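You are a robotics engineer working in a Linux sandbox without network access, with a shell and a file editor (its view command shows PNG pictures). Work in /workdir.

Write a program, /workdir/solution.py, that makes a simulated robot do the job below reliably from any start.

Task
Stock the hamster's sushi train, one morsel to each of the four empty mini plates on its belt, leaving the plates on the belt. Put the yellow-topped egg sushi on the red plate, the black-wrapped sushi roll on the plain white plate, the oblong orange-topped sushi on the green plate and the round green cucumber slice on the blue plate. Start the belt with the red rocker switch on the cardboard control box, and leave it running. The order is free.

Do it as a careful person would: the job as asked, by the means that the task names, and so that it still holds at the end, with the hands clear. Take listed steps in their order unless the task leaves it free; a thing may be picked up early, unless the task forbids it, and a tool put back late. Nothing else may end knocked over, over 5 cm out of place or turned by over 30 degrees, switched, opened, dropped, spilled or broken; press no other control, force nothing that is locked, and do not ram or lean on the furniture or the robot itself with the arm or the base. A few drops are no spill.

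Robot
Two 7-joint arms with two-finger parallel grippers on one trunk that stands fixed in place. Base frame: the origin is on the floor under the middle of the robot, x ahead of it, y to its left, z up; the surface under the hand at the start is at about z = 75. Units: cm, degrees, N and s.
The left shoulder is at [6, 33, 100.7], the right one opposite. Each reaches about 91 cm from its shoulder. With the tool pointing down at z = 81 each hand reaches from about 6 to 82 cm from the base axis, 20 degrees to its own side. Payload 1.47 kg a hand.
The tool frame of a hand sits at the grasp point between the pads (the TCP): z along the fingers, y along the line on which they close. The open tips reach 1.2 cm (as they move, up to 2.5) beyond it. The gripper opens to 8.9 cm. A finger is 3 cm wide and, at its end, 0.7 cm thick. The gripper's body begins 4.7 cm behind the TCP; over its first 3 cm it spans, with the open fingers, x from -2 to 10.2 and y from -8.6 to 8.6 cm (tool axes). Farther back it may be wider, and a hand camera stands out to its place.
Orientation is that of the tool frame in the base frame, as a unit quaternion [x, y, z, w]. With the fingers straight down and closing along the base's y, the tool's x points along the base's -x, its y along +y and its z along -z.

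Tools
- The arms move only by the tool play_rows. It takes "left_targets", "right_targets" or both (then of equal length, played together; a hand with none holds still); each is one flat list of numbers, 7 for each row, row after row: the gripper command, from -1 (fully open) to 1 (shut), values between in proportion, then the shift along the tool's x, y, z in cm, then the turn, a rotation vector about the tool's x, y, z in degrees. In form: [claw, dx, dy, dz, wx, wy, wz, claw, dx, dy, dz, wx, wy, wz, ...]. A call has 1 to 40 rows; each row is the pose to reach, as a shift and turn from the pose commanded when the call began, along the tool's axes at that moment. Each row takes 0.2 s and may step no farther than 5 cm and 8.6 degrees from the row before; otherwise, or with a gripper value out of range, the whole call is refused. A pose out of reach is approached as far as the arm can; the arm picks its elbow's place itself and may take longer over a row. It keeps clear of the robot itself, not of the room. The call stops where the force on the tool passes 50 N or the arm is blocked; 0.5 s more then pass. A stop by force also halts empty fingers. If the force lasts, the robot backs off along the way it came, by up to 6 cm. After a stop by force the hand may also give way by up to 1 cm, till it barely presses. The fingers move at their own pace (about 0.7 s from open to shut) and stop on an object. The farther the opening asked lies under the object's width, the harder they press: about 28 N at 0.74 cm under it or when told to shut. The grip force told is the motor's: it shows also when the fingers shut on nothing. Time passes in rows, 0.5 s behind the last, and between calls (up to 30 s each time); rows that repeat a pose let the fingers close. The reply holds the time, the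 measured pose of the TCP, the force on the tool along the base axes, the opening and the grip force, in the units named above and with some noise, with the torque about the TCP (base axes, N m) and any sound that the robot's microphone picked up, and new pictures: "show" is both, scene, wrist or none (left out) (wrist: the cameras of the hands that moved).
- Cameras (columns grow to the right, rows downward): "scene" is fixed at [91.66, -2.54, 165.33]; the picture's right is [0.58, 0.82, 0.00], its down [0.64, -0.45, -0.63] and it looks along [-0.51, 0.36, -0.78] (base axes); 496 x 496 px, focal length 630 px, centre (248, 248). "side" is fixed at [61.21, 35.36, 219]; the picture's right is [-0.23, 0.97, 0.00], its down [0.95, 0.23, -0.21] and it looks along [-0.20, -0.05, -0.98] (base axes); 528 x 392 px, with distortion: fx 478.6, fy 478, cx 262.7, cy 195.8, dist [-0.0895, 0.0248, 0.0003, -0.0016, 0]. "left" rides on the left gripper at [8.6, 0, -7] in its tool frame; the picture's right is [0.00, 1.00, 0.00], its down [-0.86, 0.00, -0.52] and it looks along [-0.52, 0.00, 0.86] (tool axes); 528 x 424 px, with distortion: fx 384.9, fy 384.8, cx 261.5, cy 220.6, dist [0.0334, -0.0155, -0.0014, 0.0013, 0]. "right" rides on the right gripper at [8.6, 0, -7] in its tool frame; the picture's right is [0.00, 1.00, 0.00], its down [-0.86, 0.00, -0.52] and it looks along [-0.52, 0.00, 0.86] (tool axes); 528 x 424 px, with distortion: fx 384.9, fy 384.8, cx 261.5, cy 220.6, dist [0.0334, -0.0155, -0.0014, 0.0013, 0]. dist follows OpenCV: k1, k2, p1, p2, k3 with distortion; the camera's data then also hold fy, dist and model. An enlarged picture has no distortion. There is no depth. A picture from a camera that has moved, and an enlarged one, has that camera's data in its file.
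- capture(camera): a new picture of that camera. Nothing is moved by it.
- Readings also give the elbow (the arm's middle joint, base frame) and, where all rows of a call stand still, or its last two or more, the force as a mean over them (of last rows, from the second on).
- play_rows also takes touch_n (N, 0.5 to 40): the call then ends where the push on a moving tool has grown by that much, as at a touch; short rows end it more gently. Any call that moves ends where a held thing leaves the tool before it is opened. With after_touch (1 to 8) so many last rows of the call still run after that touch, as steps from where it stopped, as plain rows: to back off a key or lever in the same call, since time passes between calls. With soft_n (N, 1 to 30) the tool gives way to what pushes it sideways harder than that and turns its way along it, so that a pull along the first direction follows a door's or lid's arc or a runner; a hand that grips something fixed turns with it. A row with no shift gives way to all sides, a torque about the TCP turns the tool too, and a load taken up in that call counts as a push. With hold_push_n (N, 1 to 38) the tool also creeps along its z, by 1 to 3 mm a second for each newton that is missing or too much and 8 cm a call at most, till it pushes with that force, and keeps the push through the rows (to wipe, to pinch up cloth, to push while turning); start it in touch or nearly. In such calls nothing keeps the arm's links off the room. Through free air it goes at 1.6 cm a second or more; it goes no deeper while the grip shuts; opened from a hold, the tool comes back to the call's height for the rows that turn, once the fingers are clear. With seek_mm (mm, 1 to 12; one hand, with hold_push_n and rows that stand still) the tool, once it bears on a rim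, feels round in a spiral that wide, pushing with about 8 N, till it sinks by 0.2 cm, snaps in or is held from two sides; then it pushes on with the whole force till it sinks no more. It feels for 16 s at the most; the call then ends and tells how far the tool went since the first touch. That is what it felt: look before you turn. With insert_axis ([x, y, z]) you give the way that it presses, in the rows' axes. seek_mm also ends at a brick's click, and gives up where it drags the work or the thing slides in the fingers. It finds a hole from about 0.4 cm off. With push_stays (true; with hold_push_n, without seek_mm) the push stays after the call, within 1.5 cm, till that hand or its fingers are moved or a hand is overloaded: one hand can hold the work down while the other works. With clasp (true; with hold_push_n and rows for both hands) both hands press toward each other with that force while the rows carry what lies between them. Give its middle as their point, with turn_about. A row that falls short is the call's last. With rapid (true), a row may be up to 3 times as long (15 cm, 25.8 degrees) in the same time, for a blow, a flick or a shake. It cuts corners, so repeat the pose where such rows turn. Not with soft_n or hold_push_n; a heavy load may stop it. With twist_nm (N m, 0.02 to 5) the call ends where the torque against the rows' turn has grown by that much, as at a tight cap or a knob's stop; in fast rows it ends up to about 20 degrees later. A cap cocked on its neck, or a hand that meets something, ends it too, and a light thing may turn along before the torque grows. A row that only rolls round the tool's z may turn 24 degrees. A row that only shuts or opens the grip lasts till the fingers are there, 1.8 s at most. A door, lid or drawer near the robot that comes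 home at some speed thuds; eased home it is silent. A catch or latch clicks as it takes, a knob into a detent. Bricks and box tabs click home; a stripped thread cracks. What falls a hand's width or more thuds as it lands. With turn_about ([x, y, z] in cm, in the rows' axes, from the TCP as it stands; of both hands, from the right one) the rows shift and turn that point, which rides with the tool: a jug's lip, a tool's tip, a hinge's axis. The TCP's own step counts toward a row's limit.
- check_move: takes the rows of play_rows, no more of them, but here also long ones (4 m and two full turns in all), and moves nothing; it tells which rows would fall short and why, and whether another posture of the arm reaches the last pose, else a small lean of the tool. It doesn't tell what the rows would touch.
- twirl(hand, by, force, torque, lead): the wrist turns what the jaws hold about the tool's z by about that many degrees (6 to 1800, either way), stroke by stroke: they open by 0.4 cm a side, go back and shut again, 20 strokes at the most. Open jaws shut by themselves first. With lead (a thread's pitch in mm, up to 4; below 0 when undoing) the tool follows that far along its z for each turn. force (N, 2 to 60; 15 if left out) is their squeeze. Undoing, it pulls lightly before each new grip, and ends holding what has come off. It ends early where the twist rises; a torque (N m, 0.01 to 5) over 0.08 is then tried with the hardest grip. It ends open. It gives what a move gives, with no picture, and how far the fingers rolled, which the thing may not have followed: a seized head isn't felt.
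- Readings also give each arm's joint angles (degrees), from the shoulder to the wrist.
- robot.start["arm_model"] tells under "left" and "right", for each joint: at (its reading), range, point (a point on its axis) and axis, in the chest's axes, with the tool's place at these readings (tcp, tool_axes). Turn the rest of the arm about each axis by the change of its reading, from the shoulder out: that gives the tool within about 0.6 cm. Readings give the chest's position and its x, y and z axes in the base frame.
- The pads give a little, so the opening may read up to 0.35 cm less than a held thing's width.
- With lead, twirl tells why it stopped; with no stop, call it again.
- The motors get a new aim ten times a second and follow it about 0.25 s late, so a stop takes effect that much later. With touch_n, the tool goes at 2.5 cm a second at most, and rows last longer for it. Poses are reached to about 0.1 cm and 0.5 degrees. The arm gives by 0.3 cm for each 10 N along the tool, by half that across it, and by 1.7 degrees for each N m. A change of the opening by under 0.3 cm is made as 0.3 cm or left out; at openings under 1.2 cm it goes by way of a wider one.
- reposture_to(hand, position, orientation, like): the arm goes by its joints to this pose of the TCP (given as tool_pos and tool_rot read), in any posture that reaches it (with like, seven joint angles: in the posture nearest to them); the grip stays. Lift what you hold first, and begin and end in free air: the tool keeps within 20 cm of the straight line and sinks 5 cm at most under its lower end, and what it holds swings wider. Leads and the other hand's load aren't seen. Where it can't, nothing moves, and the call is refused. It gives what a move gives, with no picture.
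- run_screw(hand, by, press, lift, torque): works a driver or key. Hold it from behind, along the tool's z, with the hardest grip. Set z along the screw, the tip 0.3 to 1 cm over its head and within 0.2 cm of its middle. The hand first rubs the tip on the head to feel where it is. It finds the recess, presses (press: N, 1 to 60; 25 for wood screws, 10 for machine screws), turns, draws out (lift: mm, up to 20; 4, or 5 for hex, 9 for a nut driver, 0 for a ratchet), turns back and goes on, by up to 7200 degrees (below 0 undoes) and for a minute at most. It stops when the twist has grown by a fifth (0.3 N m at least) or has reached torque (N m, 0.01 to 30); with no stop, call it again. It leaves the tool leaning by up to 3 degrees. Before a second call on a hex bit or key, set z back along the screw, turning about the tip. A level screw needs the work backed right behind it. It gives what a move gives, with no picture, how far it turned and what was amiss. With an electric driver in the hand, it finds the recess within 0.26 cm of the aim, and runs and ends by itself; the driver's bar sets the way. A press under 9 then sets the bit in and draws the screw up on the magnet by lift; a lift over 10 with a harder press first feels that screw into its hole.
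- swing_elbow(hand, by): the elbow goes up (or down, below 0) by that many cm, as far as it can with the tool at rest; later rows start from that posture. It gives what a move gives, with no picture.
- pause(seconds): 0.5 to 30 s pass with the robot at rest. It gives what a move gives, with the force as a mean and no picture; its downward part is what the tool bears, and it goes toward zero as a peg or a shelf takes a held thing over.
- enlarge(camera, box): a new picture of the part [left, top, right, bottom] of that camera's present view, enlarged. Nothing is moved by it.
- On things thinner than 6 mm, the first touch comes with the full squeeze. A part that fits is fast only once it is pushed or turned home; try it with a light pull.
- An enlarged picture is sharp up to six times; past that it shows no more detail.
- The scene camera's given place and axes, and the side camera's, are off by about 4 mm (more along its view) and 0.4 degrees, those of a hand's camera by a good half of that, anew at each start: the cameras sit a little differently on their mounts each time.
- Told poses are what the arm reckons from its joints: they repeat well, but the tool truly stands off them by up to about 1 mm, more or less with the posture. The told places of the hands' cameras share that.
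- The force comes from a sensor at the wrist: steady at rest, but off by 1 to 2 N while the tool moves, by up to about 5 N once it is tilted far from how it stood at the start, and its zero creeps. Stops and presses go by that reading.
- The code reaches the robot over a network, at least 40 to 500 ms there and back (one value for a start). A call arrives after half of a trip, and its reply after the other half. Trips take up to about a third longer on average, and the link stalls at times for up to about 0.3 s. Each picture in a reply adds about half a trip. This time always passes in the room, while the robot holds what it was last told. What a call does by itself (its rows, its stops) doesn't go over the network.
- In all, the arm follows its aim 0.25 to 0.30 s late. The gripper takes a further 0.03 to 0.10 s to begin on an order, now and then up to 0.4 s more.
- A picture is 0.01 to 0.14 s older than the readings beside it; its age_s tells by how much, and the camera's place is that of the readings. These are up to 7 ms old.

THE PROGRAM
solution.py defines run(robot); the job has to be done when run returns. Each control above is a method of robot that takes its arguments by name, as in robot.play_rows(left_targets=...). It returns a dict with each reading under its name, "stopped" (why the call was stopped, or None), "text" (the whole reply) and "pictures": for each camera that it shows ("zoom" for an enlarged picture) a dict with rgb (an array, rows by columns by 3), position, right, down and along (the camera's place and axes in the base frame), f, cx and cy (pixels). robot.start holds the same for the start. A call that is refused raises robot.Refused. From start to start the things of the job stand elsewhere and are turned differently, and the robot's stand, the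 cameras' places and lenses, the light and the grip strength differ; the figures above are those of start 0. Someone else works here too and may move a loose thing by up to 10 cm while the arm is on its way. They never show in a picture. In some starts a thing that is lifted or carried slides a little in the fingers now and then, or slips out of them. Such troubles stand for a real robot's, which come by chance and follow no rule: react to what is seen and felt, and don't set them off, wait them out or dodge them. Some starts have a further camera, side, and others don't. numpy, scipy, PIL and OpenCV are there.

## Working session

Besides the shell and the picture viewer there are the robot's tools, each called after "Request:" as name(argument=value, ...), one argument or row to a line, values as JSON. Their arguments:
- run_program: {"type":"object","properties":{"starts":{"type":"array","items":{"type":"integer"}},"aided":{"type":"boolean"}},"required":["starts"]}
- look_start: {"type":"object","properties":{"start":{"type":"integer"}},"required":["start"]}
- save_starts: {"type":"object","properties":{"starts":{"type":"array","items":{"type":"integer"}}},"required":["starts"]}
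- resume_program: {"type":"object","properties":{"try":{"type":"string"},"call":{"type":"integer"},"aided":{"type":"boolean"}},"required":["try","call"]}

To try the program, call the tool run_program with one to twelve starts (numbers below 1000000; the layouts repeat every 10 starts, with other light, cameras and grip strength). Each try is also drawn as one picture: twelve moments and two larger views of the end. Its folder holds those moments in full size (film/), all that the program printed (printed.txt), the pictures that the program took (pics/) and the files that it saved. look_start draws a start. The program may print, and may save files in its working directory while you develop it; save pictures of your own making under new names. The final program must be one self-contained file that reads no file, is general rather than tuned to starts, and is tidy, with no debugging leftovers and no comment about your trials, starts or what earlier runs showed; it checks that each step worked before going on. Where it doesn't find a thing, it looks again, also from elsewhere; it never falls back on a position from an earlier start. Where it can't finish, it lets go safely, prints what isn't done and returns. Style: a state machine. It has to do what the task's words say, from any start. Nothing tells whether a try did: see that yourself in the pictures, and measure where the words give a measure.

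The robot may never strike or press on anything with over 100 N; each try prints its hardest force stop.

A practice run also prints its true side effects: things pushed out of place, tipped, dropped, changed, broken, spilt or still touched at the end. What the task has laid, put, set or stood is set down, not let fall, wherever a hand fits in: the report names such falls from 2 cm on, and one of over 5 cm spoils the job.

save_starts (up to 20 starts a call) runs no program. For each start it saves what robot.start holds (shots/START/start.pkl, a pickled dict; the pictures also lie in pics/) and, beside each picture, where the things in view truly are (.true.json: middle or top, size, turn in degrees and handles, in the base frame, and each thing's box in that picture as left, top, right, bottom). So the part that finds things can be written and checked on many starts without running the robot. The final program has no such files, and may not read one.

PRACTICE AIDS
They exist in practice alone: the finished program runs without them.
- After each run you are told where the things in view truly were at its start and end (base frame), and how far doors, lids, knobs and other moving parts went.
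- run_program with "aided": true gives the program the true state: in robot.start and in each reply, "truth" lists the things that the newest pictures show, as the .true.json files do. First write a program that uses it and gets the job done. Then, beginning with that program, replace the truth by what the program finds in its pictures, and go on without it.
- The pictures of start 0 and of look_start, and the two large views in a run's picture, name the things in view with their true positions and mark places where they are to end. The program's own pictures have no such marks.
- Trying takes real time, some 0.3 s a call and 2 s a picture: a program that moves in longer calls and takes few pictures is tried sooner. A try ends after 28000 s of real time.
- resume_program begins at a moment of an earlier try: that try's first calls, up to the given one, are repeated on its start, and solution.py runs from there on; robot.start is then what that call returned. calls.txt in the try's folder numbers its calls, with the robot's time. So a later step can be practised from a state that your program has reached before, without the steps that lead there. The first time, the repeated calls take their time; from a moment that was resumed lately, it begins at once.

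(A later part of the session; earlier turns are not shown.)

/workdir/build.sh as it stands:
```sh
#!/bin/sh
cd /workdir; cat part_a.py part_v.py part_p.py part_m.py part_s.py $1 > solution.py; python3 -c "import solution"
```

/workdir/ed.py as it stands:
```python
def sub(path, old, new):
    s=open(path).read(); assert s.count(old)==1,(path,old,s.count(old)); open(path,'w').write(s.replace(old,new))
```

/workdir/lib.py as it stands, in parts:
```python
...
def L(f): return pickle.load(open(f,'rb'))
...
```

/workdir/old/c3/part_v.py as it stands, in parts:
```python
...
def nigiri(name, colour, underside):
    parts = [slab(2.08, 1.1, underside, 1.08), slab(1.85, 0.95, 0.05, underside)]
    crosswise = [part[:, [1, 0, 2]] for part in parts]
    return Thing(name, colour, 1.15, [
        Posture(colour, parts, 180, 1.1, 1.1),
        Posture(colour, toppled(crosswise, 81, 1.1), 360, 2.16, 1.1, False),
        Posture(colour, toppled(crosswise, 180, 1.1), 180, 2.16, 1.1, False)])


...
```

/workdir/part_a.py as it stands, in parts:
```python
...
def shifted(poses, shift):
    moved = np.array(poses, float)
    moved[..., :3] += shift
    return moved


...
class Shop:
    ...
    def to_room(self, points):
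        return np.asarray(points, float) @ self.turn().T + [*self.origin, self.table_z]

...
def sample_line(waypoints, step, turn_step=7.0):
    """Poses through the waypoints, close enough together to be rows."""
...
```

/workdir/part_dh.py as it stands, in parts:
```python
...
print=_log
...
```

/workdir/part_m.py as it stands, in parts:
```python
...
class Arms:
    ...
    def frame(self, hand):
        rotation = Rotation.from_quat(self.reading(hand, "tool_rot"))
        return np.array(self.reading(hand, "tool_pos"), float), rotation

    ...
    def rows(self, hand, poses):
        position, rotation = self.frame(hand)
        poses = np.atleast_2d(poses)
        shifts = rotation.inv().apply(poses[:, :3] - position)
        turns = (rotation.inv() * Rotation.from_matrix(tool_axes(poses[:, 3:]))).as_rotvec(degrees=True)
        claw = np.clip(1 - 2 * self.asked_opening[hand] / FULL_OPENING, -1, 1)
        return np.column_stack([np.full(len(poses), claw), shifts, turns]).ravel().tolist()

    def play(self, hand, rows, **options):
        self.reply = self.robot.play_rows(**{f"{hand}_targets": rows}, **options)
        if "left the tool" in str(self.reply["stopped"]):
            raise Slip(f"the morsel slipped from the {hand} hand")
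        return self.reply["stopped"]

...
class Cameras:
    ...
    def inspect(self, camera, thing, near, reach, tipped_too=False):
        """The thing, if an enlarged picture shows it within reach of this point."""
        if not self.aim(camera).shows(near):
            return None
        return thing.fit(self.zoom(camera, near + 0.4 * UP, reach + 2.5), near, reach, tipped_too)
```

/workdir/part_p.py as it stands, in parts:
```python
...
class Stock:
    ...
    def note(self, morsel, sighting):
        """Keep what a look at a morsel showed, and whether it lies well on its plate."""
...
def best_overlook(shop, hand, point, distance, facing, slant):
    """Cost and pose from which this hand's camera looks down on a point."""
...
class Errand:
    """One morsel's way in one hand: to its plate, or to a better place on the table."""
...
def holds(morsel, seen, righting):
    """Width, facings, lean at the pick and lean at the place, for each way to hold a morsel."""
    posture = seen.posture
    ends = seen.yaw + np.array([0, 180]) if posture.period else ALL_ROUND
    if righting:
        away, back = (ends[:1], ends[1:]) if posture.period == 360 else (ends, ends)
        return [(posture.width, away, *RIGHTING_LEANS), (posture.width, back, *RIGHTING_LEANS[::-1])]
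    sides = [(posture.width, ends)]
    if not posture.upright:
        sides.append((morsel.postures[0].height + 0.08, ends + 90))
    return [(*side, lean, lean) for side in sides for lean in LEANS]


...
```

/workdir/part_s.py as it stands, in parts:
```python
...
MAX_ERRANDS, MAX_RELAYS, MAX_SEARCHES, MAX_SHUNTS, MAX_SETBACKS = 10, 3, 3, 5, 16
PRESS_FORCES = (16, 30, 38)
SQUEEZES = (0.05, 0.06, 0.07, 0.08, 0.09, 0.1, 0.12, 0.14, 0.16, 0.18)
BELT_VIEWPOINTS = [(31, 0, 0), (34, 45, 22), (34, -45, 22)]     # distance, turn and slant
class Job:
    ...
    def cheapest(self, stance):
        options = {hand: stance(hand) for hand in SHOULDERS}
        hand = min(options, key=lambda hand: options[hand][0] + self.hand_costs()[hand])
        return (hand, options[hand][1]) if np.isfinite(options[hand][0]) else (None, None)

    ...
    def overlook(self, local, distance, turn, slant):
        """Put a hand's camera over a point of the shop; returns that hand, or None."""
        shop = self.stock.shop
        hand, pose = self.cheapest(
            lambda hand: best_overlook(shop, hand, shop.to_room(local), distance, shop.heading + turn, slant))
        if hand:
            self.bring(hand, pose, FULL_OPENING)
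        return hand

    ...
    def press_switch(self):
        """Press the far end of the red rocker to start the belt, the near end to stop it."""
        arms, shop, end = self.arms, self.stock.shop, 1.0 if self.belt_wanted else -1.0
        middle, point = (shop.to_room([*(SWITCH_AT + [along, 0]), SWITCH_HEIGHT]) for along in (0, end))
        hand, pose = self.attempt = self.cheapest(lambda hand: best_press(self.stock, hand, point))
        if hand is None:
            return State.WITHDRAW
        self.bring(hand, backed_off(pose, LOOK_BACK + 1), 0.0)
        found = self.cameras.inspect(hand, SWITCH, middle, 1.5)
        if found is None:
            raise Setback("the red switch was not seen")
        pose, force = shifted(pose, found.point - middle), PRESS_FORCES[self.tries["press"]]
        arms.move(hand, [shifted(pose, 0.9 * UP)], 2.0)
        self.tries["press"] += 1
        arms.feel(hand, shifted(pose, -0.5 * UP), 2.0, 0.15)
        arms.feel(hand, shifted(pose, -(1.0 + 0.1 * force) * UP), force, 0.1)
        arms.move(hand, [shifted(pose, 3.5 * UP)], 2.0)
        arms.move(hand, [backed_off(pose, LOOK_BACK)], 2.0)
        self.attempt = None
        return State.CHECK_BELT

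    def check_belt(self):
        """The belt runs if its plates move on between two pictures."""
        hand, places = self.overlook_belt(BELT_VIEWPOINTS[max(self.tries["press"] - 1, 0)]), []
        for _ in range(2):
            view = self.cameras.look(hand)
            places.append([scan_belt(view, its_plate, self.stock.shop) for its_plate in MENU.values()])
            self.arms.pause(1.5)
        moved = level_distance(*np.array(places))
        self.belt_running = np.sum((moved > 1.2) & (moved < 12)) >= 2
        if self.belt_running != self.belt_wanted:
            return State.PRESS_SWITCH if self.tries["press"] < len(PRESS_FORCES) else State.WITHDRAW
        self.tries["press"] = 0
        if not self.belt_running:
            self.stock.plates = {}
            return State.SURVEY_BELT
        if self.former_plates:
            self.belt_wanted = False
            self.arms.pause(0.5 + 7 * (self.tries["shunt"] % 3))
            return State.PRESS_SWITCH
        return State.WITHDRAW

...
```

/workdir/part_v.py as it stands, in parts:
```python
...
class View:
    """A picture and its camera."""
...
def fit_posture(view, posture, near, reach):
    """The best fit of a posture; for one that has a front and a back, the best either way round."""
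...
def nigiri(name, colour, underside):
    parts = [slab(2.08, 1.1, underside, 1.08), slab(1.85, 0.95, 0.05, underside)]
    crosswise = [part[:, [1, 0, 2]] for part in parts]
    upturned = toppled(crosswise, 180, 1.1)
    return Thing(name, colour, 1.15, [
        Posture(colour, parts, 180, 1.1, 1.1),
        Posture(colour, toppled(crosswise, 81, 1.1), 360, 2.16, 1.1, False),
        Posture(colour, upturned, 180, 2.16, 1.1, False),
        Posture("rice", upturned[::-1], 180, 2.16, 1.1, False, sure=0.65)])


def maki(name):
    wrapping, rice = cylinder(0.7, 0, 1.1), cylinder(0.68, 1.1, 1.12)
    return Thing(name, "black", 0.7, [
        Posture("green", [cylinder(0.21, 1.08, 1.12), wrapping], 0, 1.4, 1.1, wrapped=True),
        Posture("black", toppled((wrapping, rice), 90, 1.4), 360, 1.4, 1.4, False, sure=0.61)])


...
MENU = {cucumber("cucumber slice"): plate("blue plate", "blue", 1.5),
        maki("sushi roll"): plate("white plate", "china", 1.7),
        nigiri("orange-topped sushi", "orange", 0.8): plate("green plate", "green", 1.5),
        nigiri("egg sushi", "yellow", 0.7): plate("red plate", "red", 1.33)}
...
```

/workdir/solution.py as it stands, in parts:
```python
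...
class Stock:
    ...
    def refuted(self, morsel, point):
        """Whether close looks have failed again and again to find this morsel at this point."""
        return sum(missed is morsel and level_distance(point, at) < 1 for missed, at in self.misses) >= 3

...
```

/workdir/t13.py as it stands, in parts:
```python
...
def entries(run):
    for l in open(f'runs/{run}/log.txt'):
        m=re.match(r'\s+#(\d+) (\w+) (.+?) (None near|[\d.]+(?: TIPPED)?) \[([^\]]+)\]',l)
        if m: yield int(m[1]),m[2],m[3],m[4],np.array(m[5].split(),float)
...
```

```bash
cd /workdir && grep -v -E "#|feel" runs/028_start10/log.txt | cut -c1-520
```

```text
    9 clear_view -> FIND_SHOP 
    9 find_shop -> SURVEY_BELT 
   18 survey_belt -> PLAN [70.05 50.04] 0.2
1.0 [-30.  20.  40.] 3@0.18 3@0.17 5@0.15 6@0.14 7@0.10 8@0.10 10@0.08 10@0.07 12@0.05 13@0.03 13@0.03 13@-0.02 13@-0.02 15@-0.08 15@-0.09 12@-0.37 | top [-2.6  1.9 14.7] [ 0.12  0.01 -0.09]
-1.0 [-15.  25.  40.] 2@0.28 4@0.25 4@0.24 6@0.20 6@0.19 7@0.15 7@0.16 9@0.14 11@0.13 11@0.13 13@0.12 13@0.12 14@0.07 15@0.06 15@0.05 17@0.04 17@0.04 18@0.03 19@0.03 20@0.02 18@-0.37 18@-0.38 | top [-1.5  1.5 20.3] [ 0.3  -0.05  0.02]
1.15 [-30.  20.  40.] 3@0.22 4@0.21 5@0.19 5@0.19 7@0.19 7@0.19 9@0.16 11@0.14 11@0.14 11@0.09 12@0.07 12@0.07 13@-0.06 9@-0.35 | top [-1.9  1.7 12.6] [ 0.13 -0.02 -0.06]
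-1.15 [-15.  20.  40.] 3@0.29 4@0.27 6@0.24 6@0.23 6@0.22 8@0.16 8@0.16 10@0.15 12@0.15 12@0.15 14@0.14 14@0.14 16@0.14 18@0.14 18@0.13 3@-0.21 stopped in row 2 (left hand): the force on the tool passed its limit at 50 N (the readings are from after the stop); the commanded pose is now the measured one | top [-6.3  2.1 17.9] [-0.01 -0.03  0.14]
1.3 [ 0. 20. 40.] 3@0.29 4@0.27 4@0.22 6@0.20 6@0.19 7@0.16 8@0.15 9@0.14 9@0.14 11@0.11 11@0.10 12@0.03 12@0.02 12@-0.03 12@-0.14 12@-0.14 8@-0.44 | top [-2.   0.3 12.5] [ 0.11 -0.09 -0.03]
-1.3 [-15.  20.  40.] 3@0.29 3@0.28 4@0.18 5@0.14 5@0.14 6@0.13 7@0.09 8@0.07 10@0.04 10@0.04 12@0.02 12@0.02 14@0.01 14@0.00 16@-0.02 18@-0.04 17@-0.04 3@-0.38 stopped in row 2 (left hand): the force on the tool passed its limit at 50 N (the readings are from after the stop); the commanded pose is now the measured one | top [-6.3  0.5 17.7] [ 0.08 -0.2  -0.04]
1.4 [-30.  20.  40.] 3@0.33 3@0.32 5@0.30 6@0.30 7@0.26 8@0.25 9@0.23 10@0.23 10@0.18 11@0.14 8@-0.06 | top [-3.3  2.2 10.7] [ 0.02 -0.    0.14]
-1.4 [-15.  20.  40.] 3@-0.26 4@-0.28 6@-0.32 6@-0.32 6@-0.33 8@-0.37 8@-0.37 10@-0.39 12@-0.39 12@-0.39 14@-0.40 14@-0.40 16@-0.40 18@-0.40 18@-0.40 20@-0.41 22@-0.41 22@-0.41 24@-0.42 26@-0.42 26@-0.42 28@-0.42 | top [-10.4   4.8  27.7] [ 0.04 -0.02 -0.42]
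```

```bash
cd /workdir && python3 - <<'EOF'
from ed import sub
sub('part_s.py','PRESS_FORCES = (16, 30, 38)\n','PRESSES = [(16, 1.2), (28, 1.1), (38, 1.0)]     # force, and distance from the rocker\'s pivot\n')
sub('part_s.py','''        arms, shop, end = self.arms, self.stock.shop, 1.0 if self.belt_wanted else -1.0
''','''        arms, shop = self.arms, self.stock.shop
        force, lever = PRESSES[self.tries["press"]]
        end = lever if self.belt_wanted else -lever
''')
sub('part_s.py','''        pose, force = shifted(pose, found.point - middle), PRESS_FORCES[self.tries["press"]]
''','''        pose = shifted(pose, found.point - middle)
''')
sub('part_s.py','len(PRESS_FORCES)','len(PRESSES)')
sub('part_v.py','sure=0.61','sure=0.63')
EOF
cat > t31.py <<'EOF'
from t13 import *
import sys
from multiprocessing import Pool
def one(a):
    run,n,cam,name,sc,P=a
    th=list(MENU)[3]; v=View(L(f'runs/{run}/{n:03d}_{cam}.pkl'))
    return round(fit_posture(v,th.postures[3],P,2.0)[0].score,2),run[:3]+run[9:]+'#%d'%n,cam,name,sc
jobs=[(run[5:],*e) for run in sorted(sum([glob.glob('runs/'+a+'*') for a in sys.argv[1:]],[])) for e in entries(run[5:]) if e[2]!='belt switch']
R=sorted(Pool(2).map(one,jobs),reverse=True); print(len(R))
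for r in R[:16]: print(*r)
EOF
time python3 t31.py 018 025 2>&1 | tail -22
```

```text
421
0.6 02512#53 scene egg sushi 0.75 TIPPED
0.6 02510#48 left egg sushi 0.67 TIPPED
0.6 02510#45 left egg sushi 0.65 TIPPED
0.59 02510#44 left egg sushi 0.68 TIPPED
0.52 02512#43 left egg sushi None near
0.44 02513#44 scene egg sushi None near
0.44 02513#27 right sushi roll 0.70
0.44 01834#45 left red plate None near
0.43 02512#29 left sushi roll 0.80
0.43 02512#28 left sushi roll 0.78
0.43 02510#25 left sushi roll 0.78
0.43 02510#24 left sushi roll 0.71
0.42 02510#30 left sushi roll 0.67
0.39 02510#29 left sushi roll 0.71
0.38 01831#18 left blue plate 0.87
0.37 01834#24 left cucumber slice None near
real	0m12.012s
user	0m21.809s
sys	0m1.367s
```

```bash
cd /workdir && python3 - <<'EOF'
from ed import sub
sub('part_v.py',', False, sure=0.65)])',', False)])')
EOF
./build.sh; awk 'length>108{print FILENAME":"FNR": "$0}' part_[avpms].py; python3 -m pyflakes solution.py 2>&1 | head; wc solution.py
```

```text
part_a.py:221:         rims = np.atleast_2d(targets)[:, None] + radius * np.array([[1, 0, 0], [-1, 0, 0], [0, 1, 0], [0, -1, 0]])
part_m.py:76:                 stopped = self.play(hand, self.rows(hand, sample_line([self.pose(hand), stretch[-1]], step)[1:]))
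part_m.py:137:             (position, rotation), (start, start_rotation) = self.arms.frame(camera), self.start_frames[camera]
part_p.py:262:             errands.append(Errand(morsel, posture, width, hand, pick, place, held, purpose == "plate", cost))
part_s.py:103:             lambda hand: best_overlook(shop, hand, shop.to_room(local), distance, shop.heading + turn, slant))
part_s.py:151:         seen = stock.note(morsel, self.cameras.inspect(errand.hand, morsel, before.point, reach, tipped_too))
part_s.py:497:         print("Not done: " + "; ".join(undone) if undone else "All four plates are stocked and the belt runs.")
part_v.py:263: ROCKER = np.array([[u, v, z] for u, top in ((-1.4, 0), (1.4, 0.35)) for v in (-0.85, 0.85) for z in (-0.5, top)])
part_v.py:278:         corner = np.minimum(cv2.sepFilter2D(light, -1, inward, edge), cv2.sepFilter2D(light, -1, edge, inward))
part_v.py:340:         scores = cv2.filter2D(white, -1, belt / belt.sum() - flanks / flanks.sum(), borderType=cv2.BORDER_CONSTANT)
python3.13: No module named pyflakes
 1614  8787 78002 solution.py
```

```bash
cd /workdir && python3 - <<'EOF'
from ed import sub
sub('part_a.py','''        rims = np.atleast_2d(targets)[:, None] + radius * np.array([[1, 0, 0], [-1, 0, 0], [0, 1, 0], [0, -1, 0]])
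''','''        compass = np.array([[1, 0, 0], [-1, 0, 0], [0, 1, 0], [0, -1, 0]])
        rims = np.atleast_2d(targets)[:, None] + radius * compass
''')
sub('part_m.py','''                stopped = self.play(hand, self.rows(hand, sample_line([self.pose(hand), stretch[-1]], step)[1:]))
''','''                rest = sample_line([self.pose(hand), stretch[-1]], step)[1:]
                stopped = self.play(hand, self.rows(hand, rest))
''')
sub('part_m.py','''            (position, rotation), (start, start_rotation) = self.arms.frame(camera), self.start_frames[camera]
''','''            position, rotation = self.arms.frame(camera)
            start, start_rotation = self.start_frames[camera]
''')
sub('part_p.py','''            errands.append(Errand(morsel, posture, width, hand, pick, place, held, purpose == "plate", cost))
''','''            errands.append(Errand(morsel, posture, width, hand, pick, place, held, to_plate, cost))
''')
sub('part_p.py','''    posture = seen.posture
    if purpose == "plate":
''','''    posture, to_plate = seen.posture, purpose == "plate"
    if to_plate:
''')
sub('part_s.py','''        hand, pose = self.cheapest(
            lambda hand: best_overlook(shop, hand, shop.to_room(local), distance, shop.heading + turn, slant))
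''','''        point, facing = shop.to_room(local), shop.heading + turn
        hand, pose = self.cheapest(lambda hand: best_overlook(shop, hand, point, distance, facing, slant))
''')
sub('part_s.py','''        seen = stock.note(morsel, self.cameras.inspect(errand.hand, morsel, before.point, reach, tipped_too))
''','''        seen = self.cameras.inspect(errand.hand, morsel, before.point, reach, tipped_too)
        stock.note(morsel, seen)
''')
sub('part_s.py','''        print("Not done: " + "; ".join(undone) if undone else "All four plates are stocked and the belt runs.")
''','''        if undone:
            print("Not done: " + "; ".join(undone))
        else:
            print("All four plates are stocked and the belt runs.")
''')
sub('part_v.py','''ROCKER = np.array([[u, v, z] for u, top in ((-1.4, 0), (1.4, 0.35)) for v in (-0.85, 0.85) for z in (-0.5, top)])
''','''ROCKER = np.array([[u, v, z] for u, top in ((-1.4, 0), (1.4, 0.35))
                   for v in (-0.85, 0.85) for z in (-0.5, top)])
''')
sub('part_v.py','''        corner = np.minimum(cv2.sepFilter2D(light, -1, inward, edge), cv2.sepFilter2D(light, -1, edge, inward))
''','''        corner = np.minimum(cv2.sepFilter2D(light, -1, inward, edge),
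                            cv2.sepFilter2D(light, -1, edge, inward))
''')
sub('part_v.py','''        scores = cv2.filter2D(white, -1, belt / belt.sum() - flanks / flanks.sum(), borderType=cv2.BORDER_CONSTANT)
''','''        contrast = belt / belt.sum() - flanks / flanks.sum()
        scores = cv2.filter2D(white, -1, contrast, borderType=cv2.BORDER_CONSTANT)
''')
EOF
./build.sh; python3 - <<'EOF'
import ast,re
src=open('/workdir/solution.py').read(); t=ast.parse(src)
names=set()
for n in ast.walk(t):
    if isinstance(n,(ast.FunctionDef,ast.ClassDef)): names.add(n.name)
    if isinstance(n,ast.Name) and isinstance(n.ctx,ast.Store): names.add(n.id)
    if isinstance(n,ast.alias): names.add((n.asname or n.name))
print('used once:',[n for n in names if len(re.findall(r'\b'+n+r'\b',src))<2])
EOF
./build.sh part_d.py; cp solution.py /tmp/dev.py
```

```text
used once: []
```

Request:
run_program(
  starts=[40,41,42,43,44,45,46,47,48,49],
)

```text
start 40: the program ran to its end; ended at 270 s after 184 calls; force stops 0; side effects: none; picture: runs/029_start40/film.png
truly, at the start (base frame, cm): egg mini sushi middle [39.6, 50.0, 75.5], turned -78.0 degrees; red mini plate middle [64.7, 42.1, 80.8], turned -82.0 degrees; mini sushi roll middle [32.6, 47.1, 75.5], turned 54.0 degrees; white mini plate middle [64.8, 48.5, 80.8], turned -90.0 degrees; carrot mini sushi middle [46.4, 59.9, 75.5], turned -41.0 degrees; green mini plate middle [65.0, 53.0, 80.8], turned -90.0 degrees; cucumber slice middle [26.6, 5.0, 75.2], turned 130.0 degrees; blue mini plate middle [70.4, 37.1, 80.8], turned -167.0 degrees; belt switch middle [56.2, 21.8, 79.8], turned to -11.0 degrees (shut -11.0, open 11.0); direction lever middle [55.5, 11.0, 81.4], turned to -24.0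 degrees (shut -24.0, open 24.0); lantern switch middle [56.2, 7.0, 79.8], turned to -11.0 degrees (shut -11.0, open 11.0); lap reset button middle [61.4, 8.4, 81.4], slid to -0.0 (shut 0.0, open 0.2); lid middle [68.0, -16.0, 96.0], turned -90.0 degrees; speed dial middle [56.2, 16.3, 80.2], turned to 0.0 degrees (shut -120.0, open 120.0); water dish middle [55.0, -2.0, 76.5], turned -90.0 degrees; cardboard mini stool middle [58.6, 55.4, 77.0], turned -88.0 degrees
truly, at the end (base frame, cm): egg mini sushi middle [73.6, 38.3, 81.4], turned 154.0 degrees; red mini plate middle [73.8, 38.3, 80.8], turned 51.0 degrees; mini sushi roll middle [67.5, 37.5, 81.3], turned 109.0 degrees; white mini plate middle [67.6, 37.4, 80.8], turned -27.0 degrees; carrot mini sushi middle [65.2, 41.0, 81.4], turned 43.0 degrees; green mini plate middle [65.1, 40.9, 80.8], turned -76.0 degrees; cucumber slice middle [75.3, 46.6, 81.1], turned -95.0 degrees; blue mini plate middle [75.1, 46.6, 80.8], turned -82.0 degrees; belt switch middle [56.2, 21.8, 79.8], turned to 11.0 degrees (shut -11.0, open 11.0)
truly, parts that move: belt switch turns from -11 (shut) to 11 (open) degrees: -11 at the start, -11 to 11 on the way, 11 at the end; direction lever turns from -24 (shut) to 24 (open) degrees: -24 at the start, -24 to -24 on the way, -24 at the end; lantern switch turns from -11 (shut) to 11 (open) degrees: -11 at the start, -11 to -11 on the way, -11 at the end; lap reset button slides from 0 (shut) to 2 (open) mm: -0 at the start, -0 to -0 on the way, -0 at the end; speed dial turns from -120 (shut) to 120 (open) degrees: 0 at the start, 0 to 0 on the way, 0 at the end

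start 41: the program ran to its end; ended at 291 s after 172 calls; force stops 1, the hardest at 50 N; side effects: none; picture: runs/029_start41/film.png
truly, at the start (base frame, cm): egg mini sushi middle [67.8, 38.0, 75.5], turned 134.0 degrees; red mini plate middle [70.9, 62.7, 80.8], turned -166.0 degrees; mini sushi roll middle [35.4, 41.5, 75.5], turned 166.0 degrees; white mini plate middle [68.1, 66.1, 80.8], turned -45.0 degrees; carrot mini sushi middle [46.9, 42.2, 75.5], turned 11.0 degrees; green mini plate middle [65.0, 69.3, 80.8], turned -45.0 degrees; cucumber slice middle [69.2, 18.9, 75.2], turned -3.0 degrees; blue mini plate middle [78.9, 60.8, 80.8], turned -45.0 degrees; belt switch middle [80.8, 41.0, 79.8], turned to -11.0 degrees (shut -11.0, open 11.0); cardboard mini stool middle [58.8, 66.5, 77.0], turned -43.0 degrees; chequered mini plate middle [62.2, 71.7, 80.8], turned -25.0 degrees; broccoli floret middle [45.4, 80.1, 76.6], turned -53.0 degrees; white mini saucer middle [62.3, 65.9, 75.7], turned -45.0 degrees; food tray middle [40.3, 81.6, 76.1], turned -45.0 degrees; cardboard mini crate middle [65.3, 62.5, 76.3], turned -9.0 degrees; mini bowl middle [60.1, 79.7, 81.3], turned -45.0 degrees
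truly, at the end (base frame, cm): egg mini sushi middle [81.7, 66.6, 81.4], turned 19.0 degrees; red mini plate middle [81.7, 66.5, 80.8], turned -17.0 degrees; mini sushi roll middle [80.5, 62.2, 81.3], turned 17.0 degrees; white mini plate middle [80.5, 62.2, 80.8], turned 56.0 degrees; carrot mini sushi middle [76.7, 60.1, 81.4], turned 81.0 degrees; green mini plate middle [76.8, 60.1, 80.8], turned 7.0 degrees; cucumber slice middle [75.5, 73.2, 81.1], turned -127.0 degrees; blue mini plate middle [75.5, 73.1, 80.8], turned 59.0 degrees; belt switch middle [80.9, 41.1, 79.8], turned to 11.0 degrees (shut -11.0, open 11.0); food tray middle [40.3, 81.6, 76.1], turned -45.0 degrees; broccoli floret middle [41.1, 85.0, 76.6], turned -44.0 degrees; wooden board middle [23.6, 98.7, 75.6], turned -43.0 degrees
truly, parts that move: belt switch turns from -11 (shut) to 11 (open) degrees: -11 at the start, -11 to 11 on the way, 11 at the end; direction lever turns from -24 (shut) to 24 (open) degrees: -24 at the start, -24 to -24 on the way, -24 at the end; speed dial turns from -120 (shut) to 120 (open) degrees: 0 at the start, 0 to 0 on the way, 0 at the end; lantern switch turns from -11 (shut) to 11 (open) degrees: -11 at the start, -11 to -11 on the way, -11 at the end; lap reset button slides from 0 (shut) to 2 (open) mm: -0 at the start, -0 to -0 on the way, -0 at the end

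start 42: the program ran to its end; ended at 258 s after 164 calls; force stops 0; side effects: none; picture: runs/029_start42/film.png
truly, at the start (base frame, cm): egg mini sushi middle [51.8, 14.4, 75.5], turned -123.0 degrees; red mini plate middle [74.7, 32.1, 80.8], turned -82.0 degrees; mini sushi roll middle [37.9, 35.0, 75.5], turned -83.0 degrees; white mini plate middle [74.8, 38.5, 80.8], turned -90.0 degrees; carrot mini sushi middle [35.6, 26.0, 75.5], turned 81.0 degrees; green mini plate middle [75.0, 43.0, 80.8], turned -90.0 degrees; cucumber slice middle [53.7, 8.1, 75.2], turned -127.0 degrees; blue mini plate middle [78.8, 27.2, 80.8], turned -90.0 degrees; belt switch middle [66.2, 11.8, 79.8], turned to -11.0 degrees (shut -11.0, open 11.0); direction lever middle [65.4, 1.0, 81.4], turned to -24.0 degrees (shut -24.0, open 24.0); lantern switch middle [66.2, -3.0, 79.8], turned to -11.0 degrees (shut -11.0, open 11.0); speed dial middle [66.2, 6.3, 80.2], turned to 0.0 degrees (shut -120.0, open 120.0); water dish middle [65.0, -12.0, 76.5], turned -90.0 degrees; lap reset button middle [71.4, -1.6, 81.4], slid to -0.0 (shut 0.0, open 0.2); sponge middle [65.0, -23.0, 76.6]; cardboard mini stool middle [68.6, 45.4, 77.0], turned -88.0 degrees
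truly, at the end (base frame, cm): egg mini sushi middle [85.4, 38.5, 81.4], turned 21.0 degrees; red mini plate middle [85.4, 38.5, 80.8], turned 97.0 degrees; mini sushi roll middle [85.2, 32.1, 81.3], turned 117.0 degrees; white mini plate middle [85.2, 32.1, 80.8], turned 88.0 degrees; carrot mini sushi middle [83.6, 28.1, 81.4], turned 133.0 degrees; green mini plate middle [83.5, 28.2, 80.8], turned 43.0 degrees; cucumber slice middle [85.1, 45.3, 81.1], turned -2.0 degrees; blue mini plate middle [85.1, 45.4, 80.8], turned 15.0 degrees; belt switch middle [66.2, 11.8, 79.8], turned to 11.0 degrees (shut -11.0, open 11.0)
truly, parts that move: belt switch turns from -11 (shut) to 11 (open) degrees: -11 at the start, -11 to 11 on the way, 11 at the end; direction lever turns from -24 (shut) to 24 (open) degrees: -24 at the start, -24 to -24 on the way, -24 at the end; lantern switch turns from -11 (shut) to 11 (open) degrees: -11 at the start, -11 to -11 on the way, -11 at the end; speed dial turns from -120 (shut) to 120 (open) degrees: 0 at the start, 0 to 0 on the way, 0 at the end; lap reset button slides from 0 (shut) to 2 (open) mm: -0 at the start, -0 to -0 on the way, -0 at the end

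start 43: the program ran to its end; ended at 254 s after 177 calls; force stops 0; side effects: none; picture: runs/029_start43/film.png
truly, at the start (base frame, cm): egg mini sushi middle [36.5, -7.8, 75.5], turned -140.0 degrees; red mini plate middle [75.0, -4.4, 80.8], turned 8.0 degrees; mini sushi roll middle [48.2, 13.6, 75.5], turned -73.0 degrees; white mini plate middle [74.8, -1.5, 80.8], turned -90.0 degrees; carrot mini sushi middle [36.0, 15.8, 75.5], turned -128.0 degrees; green mini plate middle [75.0, 3.0, 80.8], turned -90.0 degrees; cucumber slice middle [35.1, -15.3, 75.2], turned -147.0 degrees; blue mini plate middle [78.8, -12.8, 80.8], turned -90.0 degrees; belt switch middle [66.2, -28.2, 79.8], turned to -11.0 degrees (shut -11.0, open 11.0); speed dial middle [66.2, -33.7, 80.2], turned to 0.0 degrees (shut -120.0, open 120.0); direction lever middle [65.4, -39.0, 81.4], turned to -24.0 degrees (shut -24.0, open 24.0); lantern switch middle [66.2, -43.0, 79.8], turned to -11.0 degrees (shut -11.0, open 11.0); lap reset button middle [71.4, -41.6, 81.4], slid to -0.0 (shut 0.0, open 0.2); cardboard mini stool middle [68.6, 5.4, 77.0], turned -88.0 degrees; water dish middle [65.0, -52.0, 76.5], turned -90.0 degrees; dusting brush middle [83.0, -34.8, 83.1], turned -91.0 degrees
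truly, at the end (base frame, cm): egg mini sushi middle [80.5, -13.1, 81.4], turned 86.0 degrees; red mini plate middle [80.5, -12.9, 80.8], turned 104.0 degrees; mini sushi roll middle [77.5, -12.4, 81.3], turned -10.0 degrees; white mini plate middle [77.4, -12.5, 80.8], turned -29.0 degrees; carrot mini sushi middle [75.0, -9.0, 81.4], turned -166.0 degrees; green mini plate middle [75.1, -9.1, 80.8], turned -76.0 degrees; cucumber slice middle [85.0, -5.1, 81.1], turned -101.0 degrees; blue mini plate middle [85.1, -5.1, 80.8], turned 14.0 degrees; belt switch middle [66.2, -28.2, 79.8], turned to 11.0 degrees (shut -11.0, open 11.0)
truly, parts that move: belt switch turns from -11 (shut) to 11 (open) degrees: -11 at the start, -11 to 11 on the way, 11 at the end; speed dial turns from -120 (shut) to 120 (open) degrees: 0 at the start, 0 to 0 on the way, 0 at the end; direction lever turns from -24 (shut) to 24 (open) degrees: -24 at the start, -24 to -24 on the way, -24 at the end; lantern switch turns from -11 (shut) to 11 (open) degrees: -11 at the start, -11 to -11 on the way, -11 at the end; lap reset button slides from 0 (shut) to 2 (open) mm: -0 at the start, -0 to -0 on the way, -0 at the end

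start 44: the program ran to its end; ended at 254 s after 162 calls; force stops 0; side effects: none; picture: runs/029_start44/film.png
truly, at the start (base frame, cm): egg mini sushi middle [24.0, 46.8, 75.5], turned 57.0 degrees; red mini plate middle [75.2, 47.2, 80.8], turned -104.0 degrees; mini sushi roll middle [25.1, 41.6, 75.5], turned -110.0 degrees; white mini plate middle [64.8, 48.5, 80.8], turned -90.0 degrees; carrot mini sushi middle [43.7, 26.8, 75.5], turned 74.0 degrees; green mini plate middle [65.0, 53.0, 80.8], turned -90.0 degrees; cucumber slice middle [46.3, 44.7, 75.2], turned 128.0 degrees; blue mini plate middle [68.8, 37.2, 80.8], turned -90.0 degrees; belt switch middle [56.2, 21.8, 79.8], turned to -11.0 degrees (shut -11.0, open 11.0); direction lever middle [55.5, 11.0, 81.4], turned to -24.0 degrees (shut -24.0, open 24.0); lantern switch middle [56.2, 7.0, 79.8], turned to -11.0 degrees (shut -11.0, open 11.0); lap reset button middle [61.4, 8.4, 81.4], slid to -0.0 (shut 0.0, open 0.2); speed dial middle [56.2, 16.3, 80.2], turned to 0.0 degrees (shut -120.0, open 120.0); water dish middle [55.0, -2.0, 76.5], turned -90.0 degrees; sponge middle [55.0, -13.0, 76.6]; lid middle [68.0, -16.0, 96.0], turned -90.0 degrees
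truly, at the end (base frame, cm): egg mini sushi middle [69.3, 63.3, 81.4], turned -94.0 degrees; red mini plate middle [69.3, 63.1, 80.8], turned -6.0 degrees; mini sushi roll middle [74.3, 39.0, 81.3], turned 166.0 degrees; white mini plate middle [74.3, 39.1, 80.8], turned 56.0 degrees; carrot mini sushi middle [70.5, 37.1, 81.4], turned 44.0 degrees; green mini plate middle [70.5, 37.0, 80.8], turned 6.0 degrees; cucumber slice middle [75.2, 52.2, 81.1], turned -98.0 degrees; blue mini plate middle [75.1, 52.3, 80.8], turned 14.0 degrees; belt switch middle [56.2, 21.8, 79.8], turned to 11.0 degrees (shut -11.0, open 11.0)
truly, parts that move: belt switch turns from -11 (shut) to 11 (open) degrees: -11 at the start, -11 to 11 on the way, 11 at the end; direction lever turns from -24 (shut) to 24 (open) degrees: -24 at the start, -24 to -24 on the way, -24 at the end; lantern switch turns from -11 (shut) to 11 (open) degrees: -11 at the start, -11 to -11 on the way, -11 at the end; lap reset button slides from 0 (shut) to 2 (open) mm: -0 at the start, -0 to -0 on the way, -0 at the end; speed dial turns from -120 (shut) to 120 (open) degrees: 0 at the start, 0 to 0 on the way, 0 at the end

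start 45: the program ran to its end; ended at 205 s after 159 calls; force stops 0; side effects: none; picture: runs/029_start45/film.png
truly, at the start (base frame, cm): egg mini sushi middle [43.7, 21.6, 75.5], turned -17.0 degrees; red mini plate middle [79.7, 37.1, 80.8], turned -82.0 degrees; mini sushi roll middle [41.8, 29.8, 75.5], turned 67.0 degrees; white mini plate middle [79.8, 43.5, 80.8], turned -90.0 degrees; carrot mini sushi middle [48.0, 39.6, 75.5], turned 114.0 degrees; green mini plate middle [80.0, 48.0, 80.8], turned -90.0 degrees; cucumber slice middle [54.0, 35.9, 75.2], turned -100.0 degrees; blue mini plate middle [83.8, 32.2, 80.8], turned -90.0 degrees; belt switch middle [71.2, 16.8, 79.8], turned to -11.0 degrees (shut -11.0, open 11.0); direction lever middle [70.4, 6.0, 81.4], turned to -24.0 degrees (shut -24.0, open 24.0); speed dial middle [71.2, 11.3, 80.2], turned to 0.0 degrees (shut -120.0, open 120.0); lantern switch middle [71.2, 2.0, 79.8], turned to -11.0 degrees (shut -11.0, open 11.0)
truly, at the end (base frame, cm): egg mini sushi middle [80.8, 34.0, 81.4], turned -119.0 degrees; red mini plate middle [80.7, 33.9, 80.8], turned -47.0 degrees; mini sushi roll middle [79.7, 40.2, 81.3], turned -12.0 degrees; white mini plate middle [79.8, 40.3, 80.8], turned -90.0 degrees; carrot mini sushi middle [79.9, 44.7, 81.4], turned -179.0 degrees; green mini plate middle [80.0, 44.7, 80.8], turned -89.0 degrees; cucumber slice middle [86.9, 32.3, 81.1], turned 36.0 degrees; blue mini plate middle [87.0, 32.4, 80.8], turned -54.0 degrees; belt switch middle [71.2, 16.8, 79.8], turned to 11.0 degrees (shut -11.0, open 11.0)
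truly, parts that move: belt switch turns from -11 (shut) to 11 (open) degrees: -11 at the start, -11 to 11 on the way, 11 at the end; direction lever turns from -24 (shut) to 24 (open) degrees: -24 at the start, -24 to -24 on the way, -24 at the end; speed dial turns from -120 (shut) to 120 (open) degrees: 0 at the start, 0 to 0 on the way, 0 at the end; lantern switch turns from -11 (shut) to 11 (open) degrees: -11 at the start, -11 to -11 on the way, -11 at the end; lap reset button slides from 0 (shut) to 2 (open) mm: -0 at the start, -0 to -0 on the way, -0 at the end

start 46: the program ran to its end; ended at 287 s after 184 calls; force stops 0; side effects: none; picture: runs/029_start46/film.png
truly, at the start (base frame, cm): egg mini sushi middle [36.3, -2.4, 75.5], turned -85.0 degrees; red mini plate middle [69.7, -2.9, 80.8], turned -82.0 degrees; mini sushi roll middle [35.4, -16.9, 75.5], turned 173.0 degrees; white mini plate middle [69.8, 3.5, 80.8], turned -90.0 degrees; carrot mini sushi middle [46.9, -2.5, 75.5], turned -5.0 degrees; green mini plate middle [70.0, 8.0, 80.8], turned -90.0 degrees; cucumber slice middle [51.9, -37.5, 75.2], turned -21.0 degrees; blue mini plate middle [73.8, -7.8, 80.8], turned -90.0 degrees; belt switch middle [61.2, -23.2, 79.8], turned to -11.0 degrees (shut -11.0, open 11.0); cardboard mini stool middle [63.6, 10.4, 77.0], turned -88.0 degrees; dried chicken shred middle [69.7, 11.6, 80.9], turned -42.0 degrees; chequered mini plate middle [69.7, 11.6, 80.8], turned -70.0 degrees; white mini saucer middle [65.6, 7.5, 75.7], turned -90.0 degrees; cardboard mini crate middle [65.4, 3.0, 76.3], turned -54.0 degrees; mini cask ornament middle [74.5, 7.6, 81.5], turned -102.0 degrees; mini teapot ornament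 middle [74.4, 10.6, 81.8], turned -112.0 degrees
truly, at the end (base frame, cm): egg mini sushi middle [80.4, -2.1, 81.4], turned 22.0 degrees; red mini plate middle [80.4, -2.1, 80.8], turned 97.0 degrees; mini sushi roll middle [77.4, -7.6, 81.3], turned -180.0 degrees; white mini plate middle [77.4, -7.6, 80.8], turned 28.0 degrees; carrot mini sushi middle [73.0, -7.7, 81.4], turned 38.0 degrees; green mini plate middle [73.1, -7.6, 80.8], turned -22.0 degrees; cucumber slice middle [80.2, 4.7, 81.1], turned -57.0 degrees; blue mini plate middle [80.1, 4.8, 80.8], turned 14.0 degrees; belt switch middle [61.2, -23.2, 79.8], turned to 11.0 degrees (shut -11.0, open 11.0)
truly, parts that move: belt switch turns from -11 (shut) to 11 (open) degrees: -11 at the start, -11 to 11 on the way, 11 at the end; direction lever turns from -24 (shut) to 24 (open) degrees: -24 at the start, -24 to -24 on the way, -24 at the end; speed dial turns from -120 (shut) to 120 (open) degrees: 0 at the start, 0 to 0 on the way, 0 at the end; lantern switch turns from -11 (shut) to 11 (open) degrees: -11 at the start, -11 to -11 on the way, -11 at the end; lap reset button slides from 0 (shut) to 2 (open) mm: -0 at the start, -0 to -0 on the way, -0 at the end

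start 47: the program ran to its end; ended at 222 s after 170 calls; force stops 0; side effects: none; picture: runs/029_start47/film.png
truly, at the start (base frame, cm): egg mini sushi middle [43.9, -2.8, 75.5], turned -63.0 degrees; red mini plate middle [69.7, 27.1, 80.8], turned -82.0 degrees; mini sushi roll middle [38.9, 15.0, 75.5], turned 53.0 degrees; white mini plate middle [69.8, 33.5, 80.8], turned -90.0 degrees; carrot mini sushi middle [44.5, 51.5, 75.5], turned -18.0 degrees; green mini plate middle [70.0, 38.0, 80.8], turned -90.0 degrees; cucumber slice middle [44.3, 23.8, 75.2], turned -67.0 degrees; blue mini plate middle [73.8, 22.2, 80.8], turned -90.0 degrees; belt switch middle [61.2, 6.8, 79.8], turned to -11.0 degrees (shut -11.0, open 11.0); direction lever middle [60.4, -4.0, 81.4], turned to -24.0 degrees (shut -24.0, open 24.0); speed dial middle [61.2, 1.3, 80.2], turned to 0.0 degrees (shut -120.0, open 120.0); lantern switch middle [61.2, -8.0, 79.8], turned to -11.0 degrees (shut -11.0, open 11.0); lap reset button middle [66.4, -6.6, 81.4], slid to -0.0 (shut 0.0, open 0.2); water dish middle [60.0, -17.0, 76.5], turned -90.0 degrees; dusting brush middle [78.0, 0.2, 83.1], turned -91.0 degrees; sponge middle [60.0, -28.0, 76.6]
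truly, at the end (base frame, cm): egg mini sushi middle [73.9, 21.7, 81.4], turned 57.0 degrees; red mini plate middle [73.9, 21.8, 80.8], turned -4.0 degrees; mini sushi roll middle [69.8, 26.4, 81.3], turned 110.0 degrees; white mini plate middle [69.9, 26.5, 80.8], turned -82.0 degrees; carrot mini sushi middle [70.0, 30.9, 81.4], turned 32.0 degrees; green mini plate middle [69.9, 30.9, 80.8], turned -89.0 degrees; cucumber slice middle [79.5, 25.0, 81.1], turned -7.0 degrees; blue mini plate middle [79.6, 24.9, 80.8], turned -11.0 degrees; belt switch middle [61.2, 6.8, 79.8], turned to 11.0 degrees (shut -11.0, open 11.0)
truly, parts that move: belt switch turns from -11 (shut) to 11 (open) degrees: -11 at the start, -11 to 11 on the way, 11 at the end; direction lever turns from -24 (shut) to 24 (open) degrees: -24 at the start, -24 to -24 on the way, -24 at the end; speed dial turns from -120 (shut) to 120 (open) degrees: 0 at the start, 0 to 0 on the way, 0 at the end; lantern switch turns from -11 (shut) to 11 (open) degrees: -11 at the start, -11 to -11 on the way, -11 at the end; lap reset button slides from 0 (shut) to 2 (open) mm: -0 at the start, -0 to -0 on the way, -0 at the end

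start 48: the program ran to its end; ended at 276 s after 182 calls; force stops 1, the hardest at 50 N; side effects: none; picture: runs/029_start48/film.png
truly, at the start (base frame, cm): egg mini sushi middle [50.8, 49.4, 75.5], turned 82.0 degrees; red mini plate middle [66.7, 60.6, 80.8], turned -123.0 degrees; mini sushi roll middle [50.9, 44.3, 75.5], turned -130.0 degrees; white mini plate middle [61.0, 66.1, 80.8], turned -45.0 degrees; carrot mini sushi middle [30.8, 38.8, 75.5], turned -165.0 degrees; green mini plate middle [58.0, 69.3, 80.8], turned -45.0 degrees; cucumber slice middle [48.9, 23.2, 75.2], turned 161.0 degrees; blue mini plate middle [71.8, 60.8, 80.8], turned -45.0 degrees; belt switch middle [73.8, 41.0, 79.8], turned to -11.0 degrees (shut -11.0, open 11.0); cardboard mini stool middle [51.7, 66.5, 77.0], turned -43.0 degrees; cardboard mini crate middle [58.2, 62.5, 76.3], turned -9.0 degrees; dried chicken shred middle [55.2, 71.7, 80.9], turned 3.0 degrees; chequered mini plate middle [55.2, 71.7, 80.8], turned -25.0 degrees; white mini saucer middle [55.2, 65.9, 75.7], turned -45.0 degrees; mini pagoda ornament middle [65.4, 68.1, 82.0], turned -50.0 degrees; mini gourd ornament middle [67.5, 66.2, 81.9], turned -45.0 degrees
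truly, at the end (base frame, cm): egg mini sushi middle [74.5, 64.4, 81.4], turned 150.0 degrees; red mini plate middle [74.4, 64.4, 80.8], turned -12.0 degrees; mini sushi roll middle [68.6, 59.9, 81.3], turned -120.0 degrees; white mini plate middle [68.6, 60.0, 80.8], turned -6.0 degrees; carrot mini sushi middle [65.0, 62.4, 81.4], turned -138.0 degrees; green mini plate middle [64.9, 62.3, 80.8], turned -44.0 degrees; cucumber slice middle [72.4, 69.2, 81.1], turned 86.0 degrees; blue mini plate middle [72.4, 69.2, 80.8], turned 59.0 degrees; belt switch middle [73.8, 41.1, 79.8], turned to 11.0 degrees (shut -11.0, open 11.0); food tray middle [33.2, 81.6, 76.1], turned -45.0 degrees; broccoli floret middle [34.1, 85.0, 76.6], turned -44.0 degrees; broccoli floret middle [38.3, 80.1, 76.6], turned -53.0 degrees; apple piece middle [15.5, 98.8, 76.7], turned -39.0 degrees; wooden board middle [16.6, 98.6, 75.6], turned -43.0 degrees; food pellet middle [19.8, 100.9, 76.8], turned 116.0 degrees; apple piece middle [8.8, 100.4, 76.7], turned 117.0 degrees
truly, parts that move: belt switch turns from -11 (shut) to 11 (open) degrees: -11 at the start, -11 to 11 on the way, 11 at the end; speed dial turns from -120 (shut) to 120 (open) degrees: 0 at the start, 0 to 0 on the way, 0 at the end; direction lever turns from -24 (shut) to 24 (open) degrees: -24 at the start, -24 to -24 on the way, -24 at the end; lantern switch turns from -11 (shut) to 11 (open) degrees: -11 at the start, -11 to -11 on the way, -11 at the end; lap reset button slides from 0 (shut) to 2 (open) mm: -0 at the start, -0 to -0 on the way, -0 at the end

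start 49: the program ran to its end; ended at 239 s after 168 calls; force stops 0; side effects: none; picture: runs/029_start49/film.png
truly, at the start (base frame, cm): egg mini sushi middle [44.9, 40.8, 75.5], turned -93.0 degrees; red mini plate middle [70.0, 29.8, 80.8], turned 38.0 degrees; mini sushi roll middle [33.9, 40.5, 75.5], turned 175.0 degrees; white mini plate middle [69.8, 33.6, 80.8], turned -90.0 degrees; carrot mini sushi middle [45.3, 56.9, 75.5], turned 147.0 degrees; green mini plate middle [70.0, 38.0, 80.8], turned -90.0 degrees; cucumber slice middle [47.4, -8.2, 75.2], turned -125.0 degrees; blue mini plate middle [73.8, 22.2, 80.8], turned -90.0 degrees; belt switch middle [61.2, 6.8, 79.8], turned to -11.0 degrees (shut -11.0, open 11.0); direction lever middle [60.4, -3.9, 81.4], turned to -24.0 degrees (shut -24.0, open 24.0); speed dial middle [61.2, 1.3, 80.2], turned to 0.0 degrees (shut -120.0, open 120.0); lantern switch middle [61.2, -8.0, 79.8], turned to -11.0 degrees (shut -11.0, open 11.0); lap reset button middle [66.4, -6.6, 81.4], slid to -0.0 (shut 0.0, open 0.2); cardboard mini stool middle [63.6, 40.4, 77.0], turned -88.0 degrees; water dish middle [60.0, -17.0, 76.5], turned -90.0 degrees; broccoli floret middle [63.7, 59.5, 76.6], turned -98.0 degrees
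truly, at the end (base frame, cm): egg mini sushi middle [80.0, 27.1, 81.4], turned 28.0 degrees; red mini plate middle [80.1, 27.1, 80.8], turned -145.0 degrees; mini sushi roll middle [79.0, 23.6, 81.3], turned -46.0 degrees; white mini plate middle [78.9, 23.6, 80.8], turned 50.0 degrees; carrot mini sushi middle [74.8, 22.1, 81.4], turned -62.0 degrees; green mini plate middle [74.8, 22.1, 80.8], turned -1.0 degrees; cucumber slice middle [80.0, 36.6, 81.1], turned 69.0 degrees; blue mini plate middle [80.1, 36.6, 80.8], turned 14.0 degrees; belt switch middle [61.2, 6.8, 79.8], turned to 11.0 degrees (shut -11.0, open 11.0)
truly, parts that move: belt switch turns from -11 (shut) to 11 (open) degrees: -11 at the start, -11 to 11 on the way, 11 at the end; direction lever turns from -24 (shut) to 24 (open) degrees: -24 at the start, -24 to -24 on the way, -24 at the end; speed dial turns from -120 (shut) to 120 (open) degrees: 0 at the start, 0 to 0 on the way, 0 at the end; lantern switch turns from -11 (shut) to 11 (open) degrees: -11 at the start, -11 to -11 on the way, -11 at the end; lap reset button slides from 0 (shut) to 2 (open) mm: -0 at the start, -0 to -0 on the way, -0 at the end
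```

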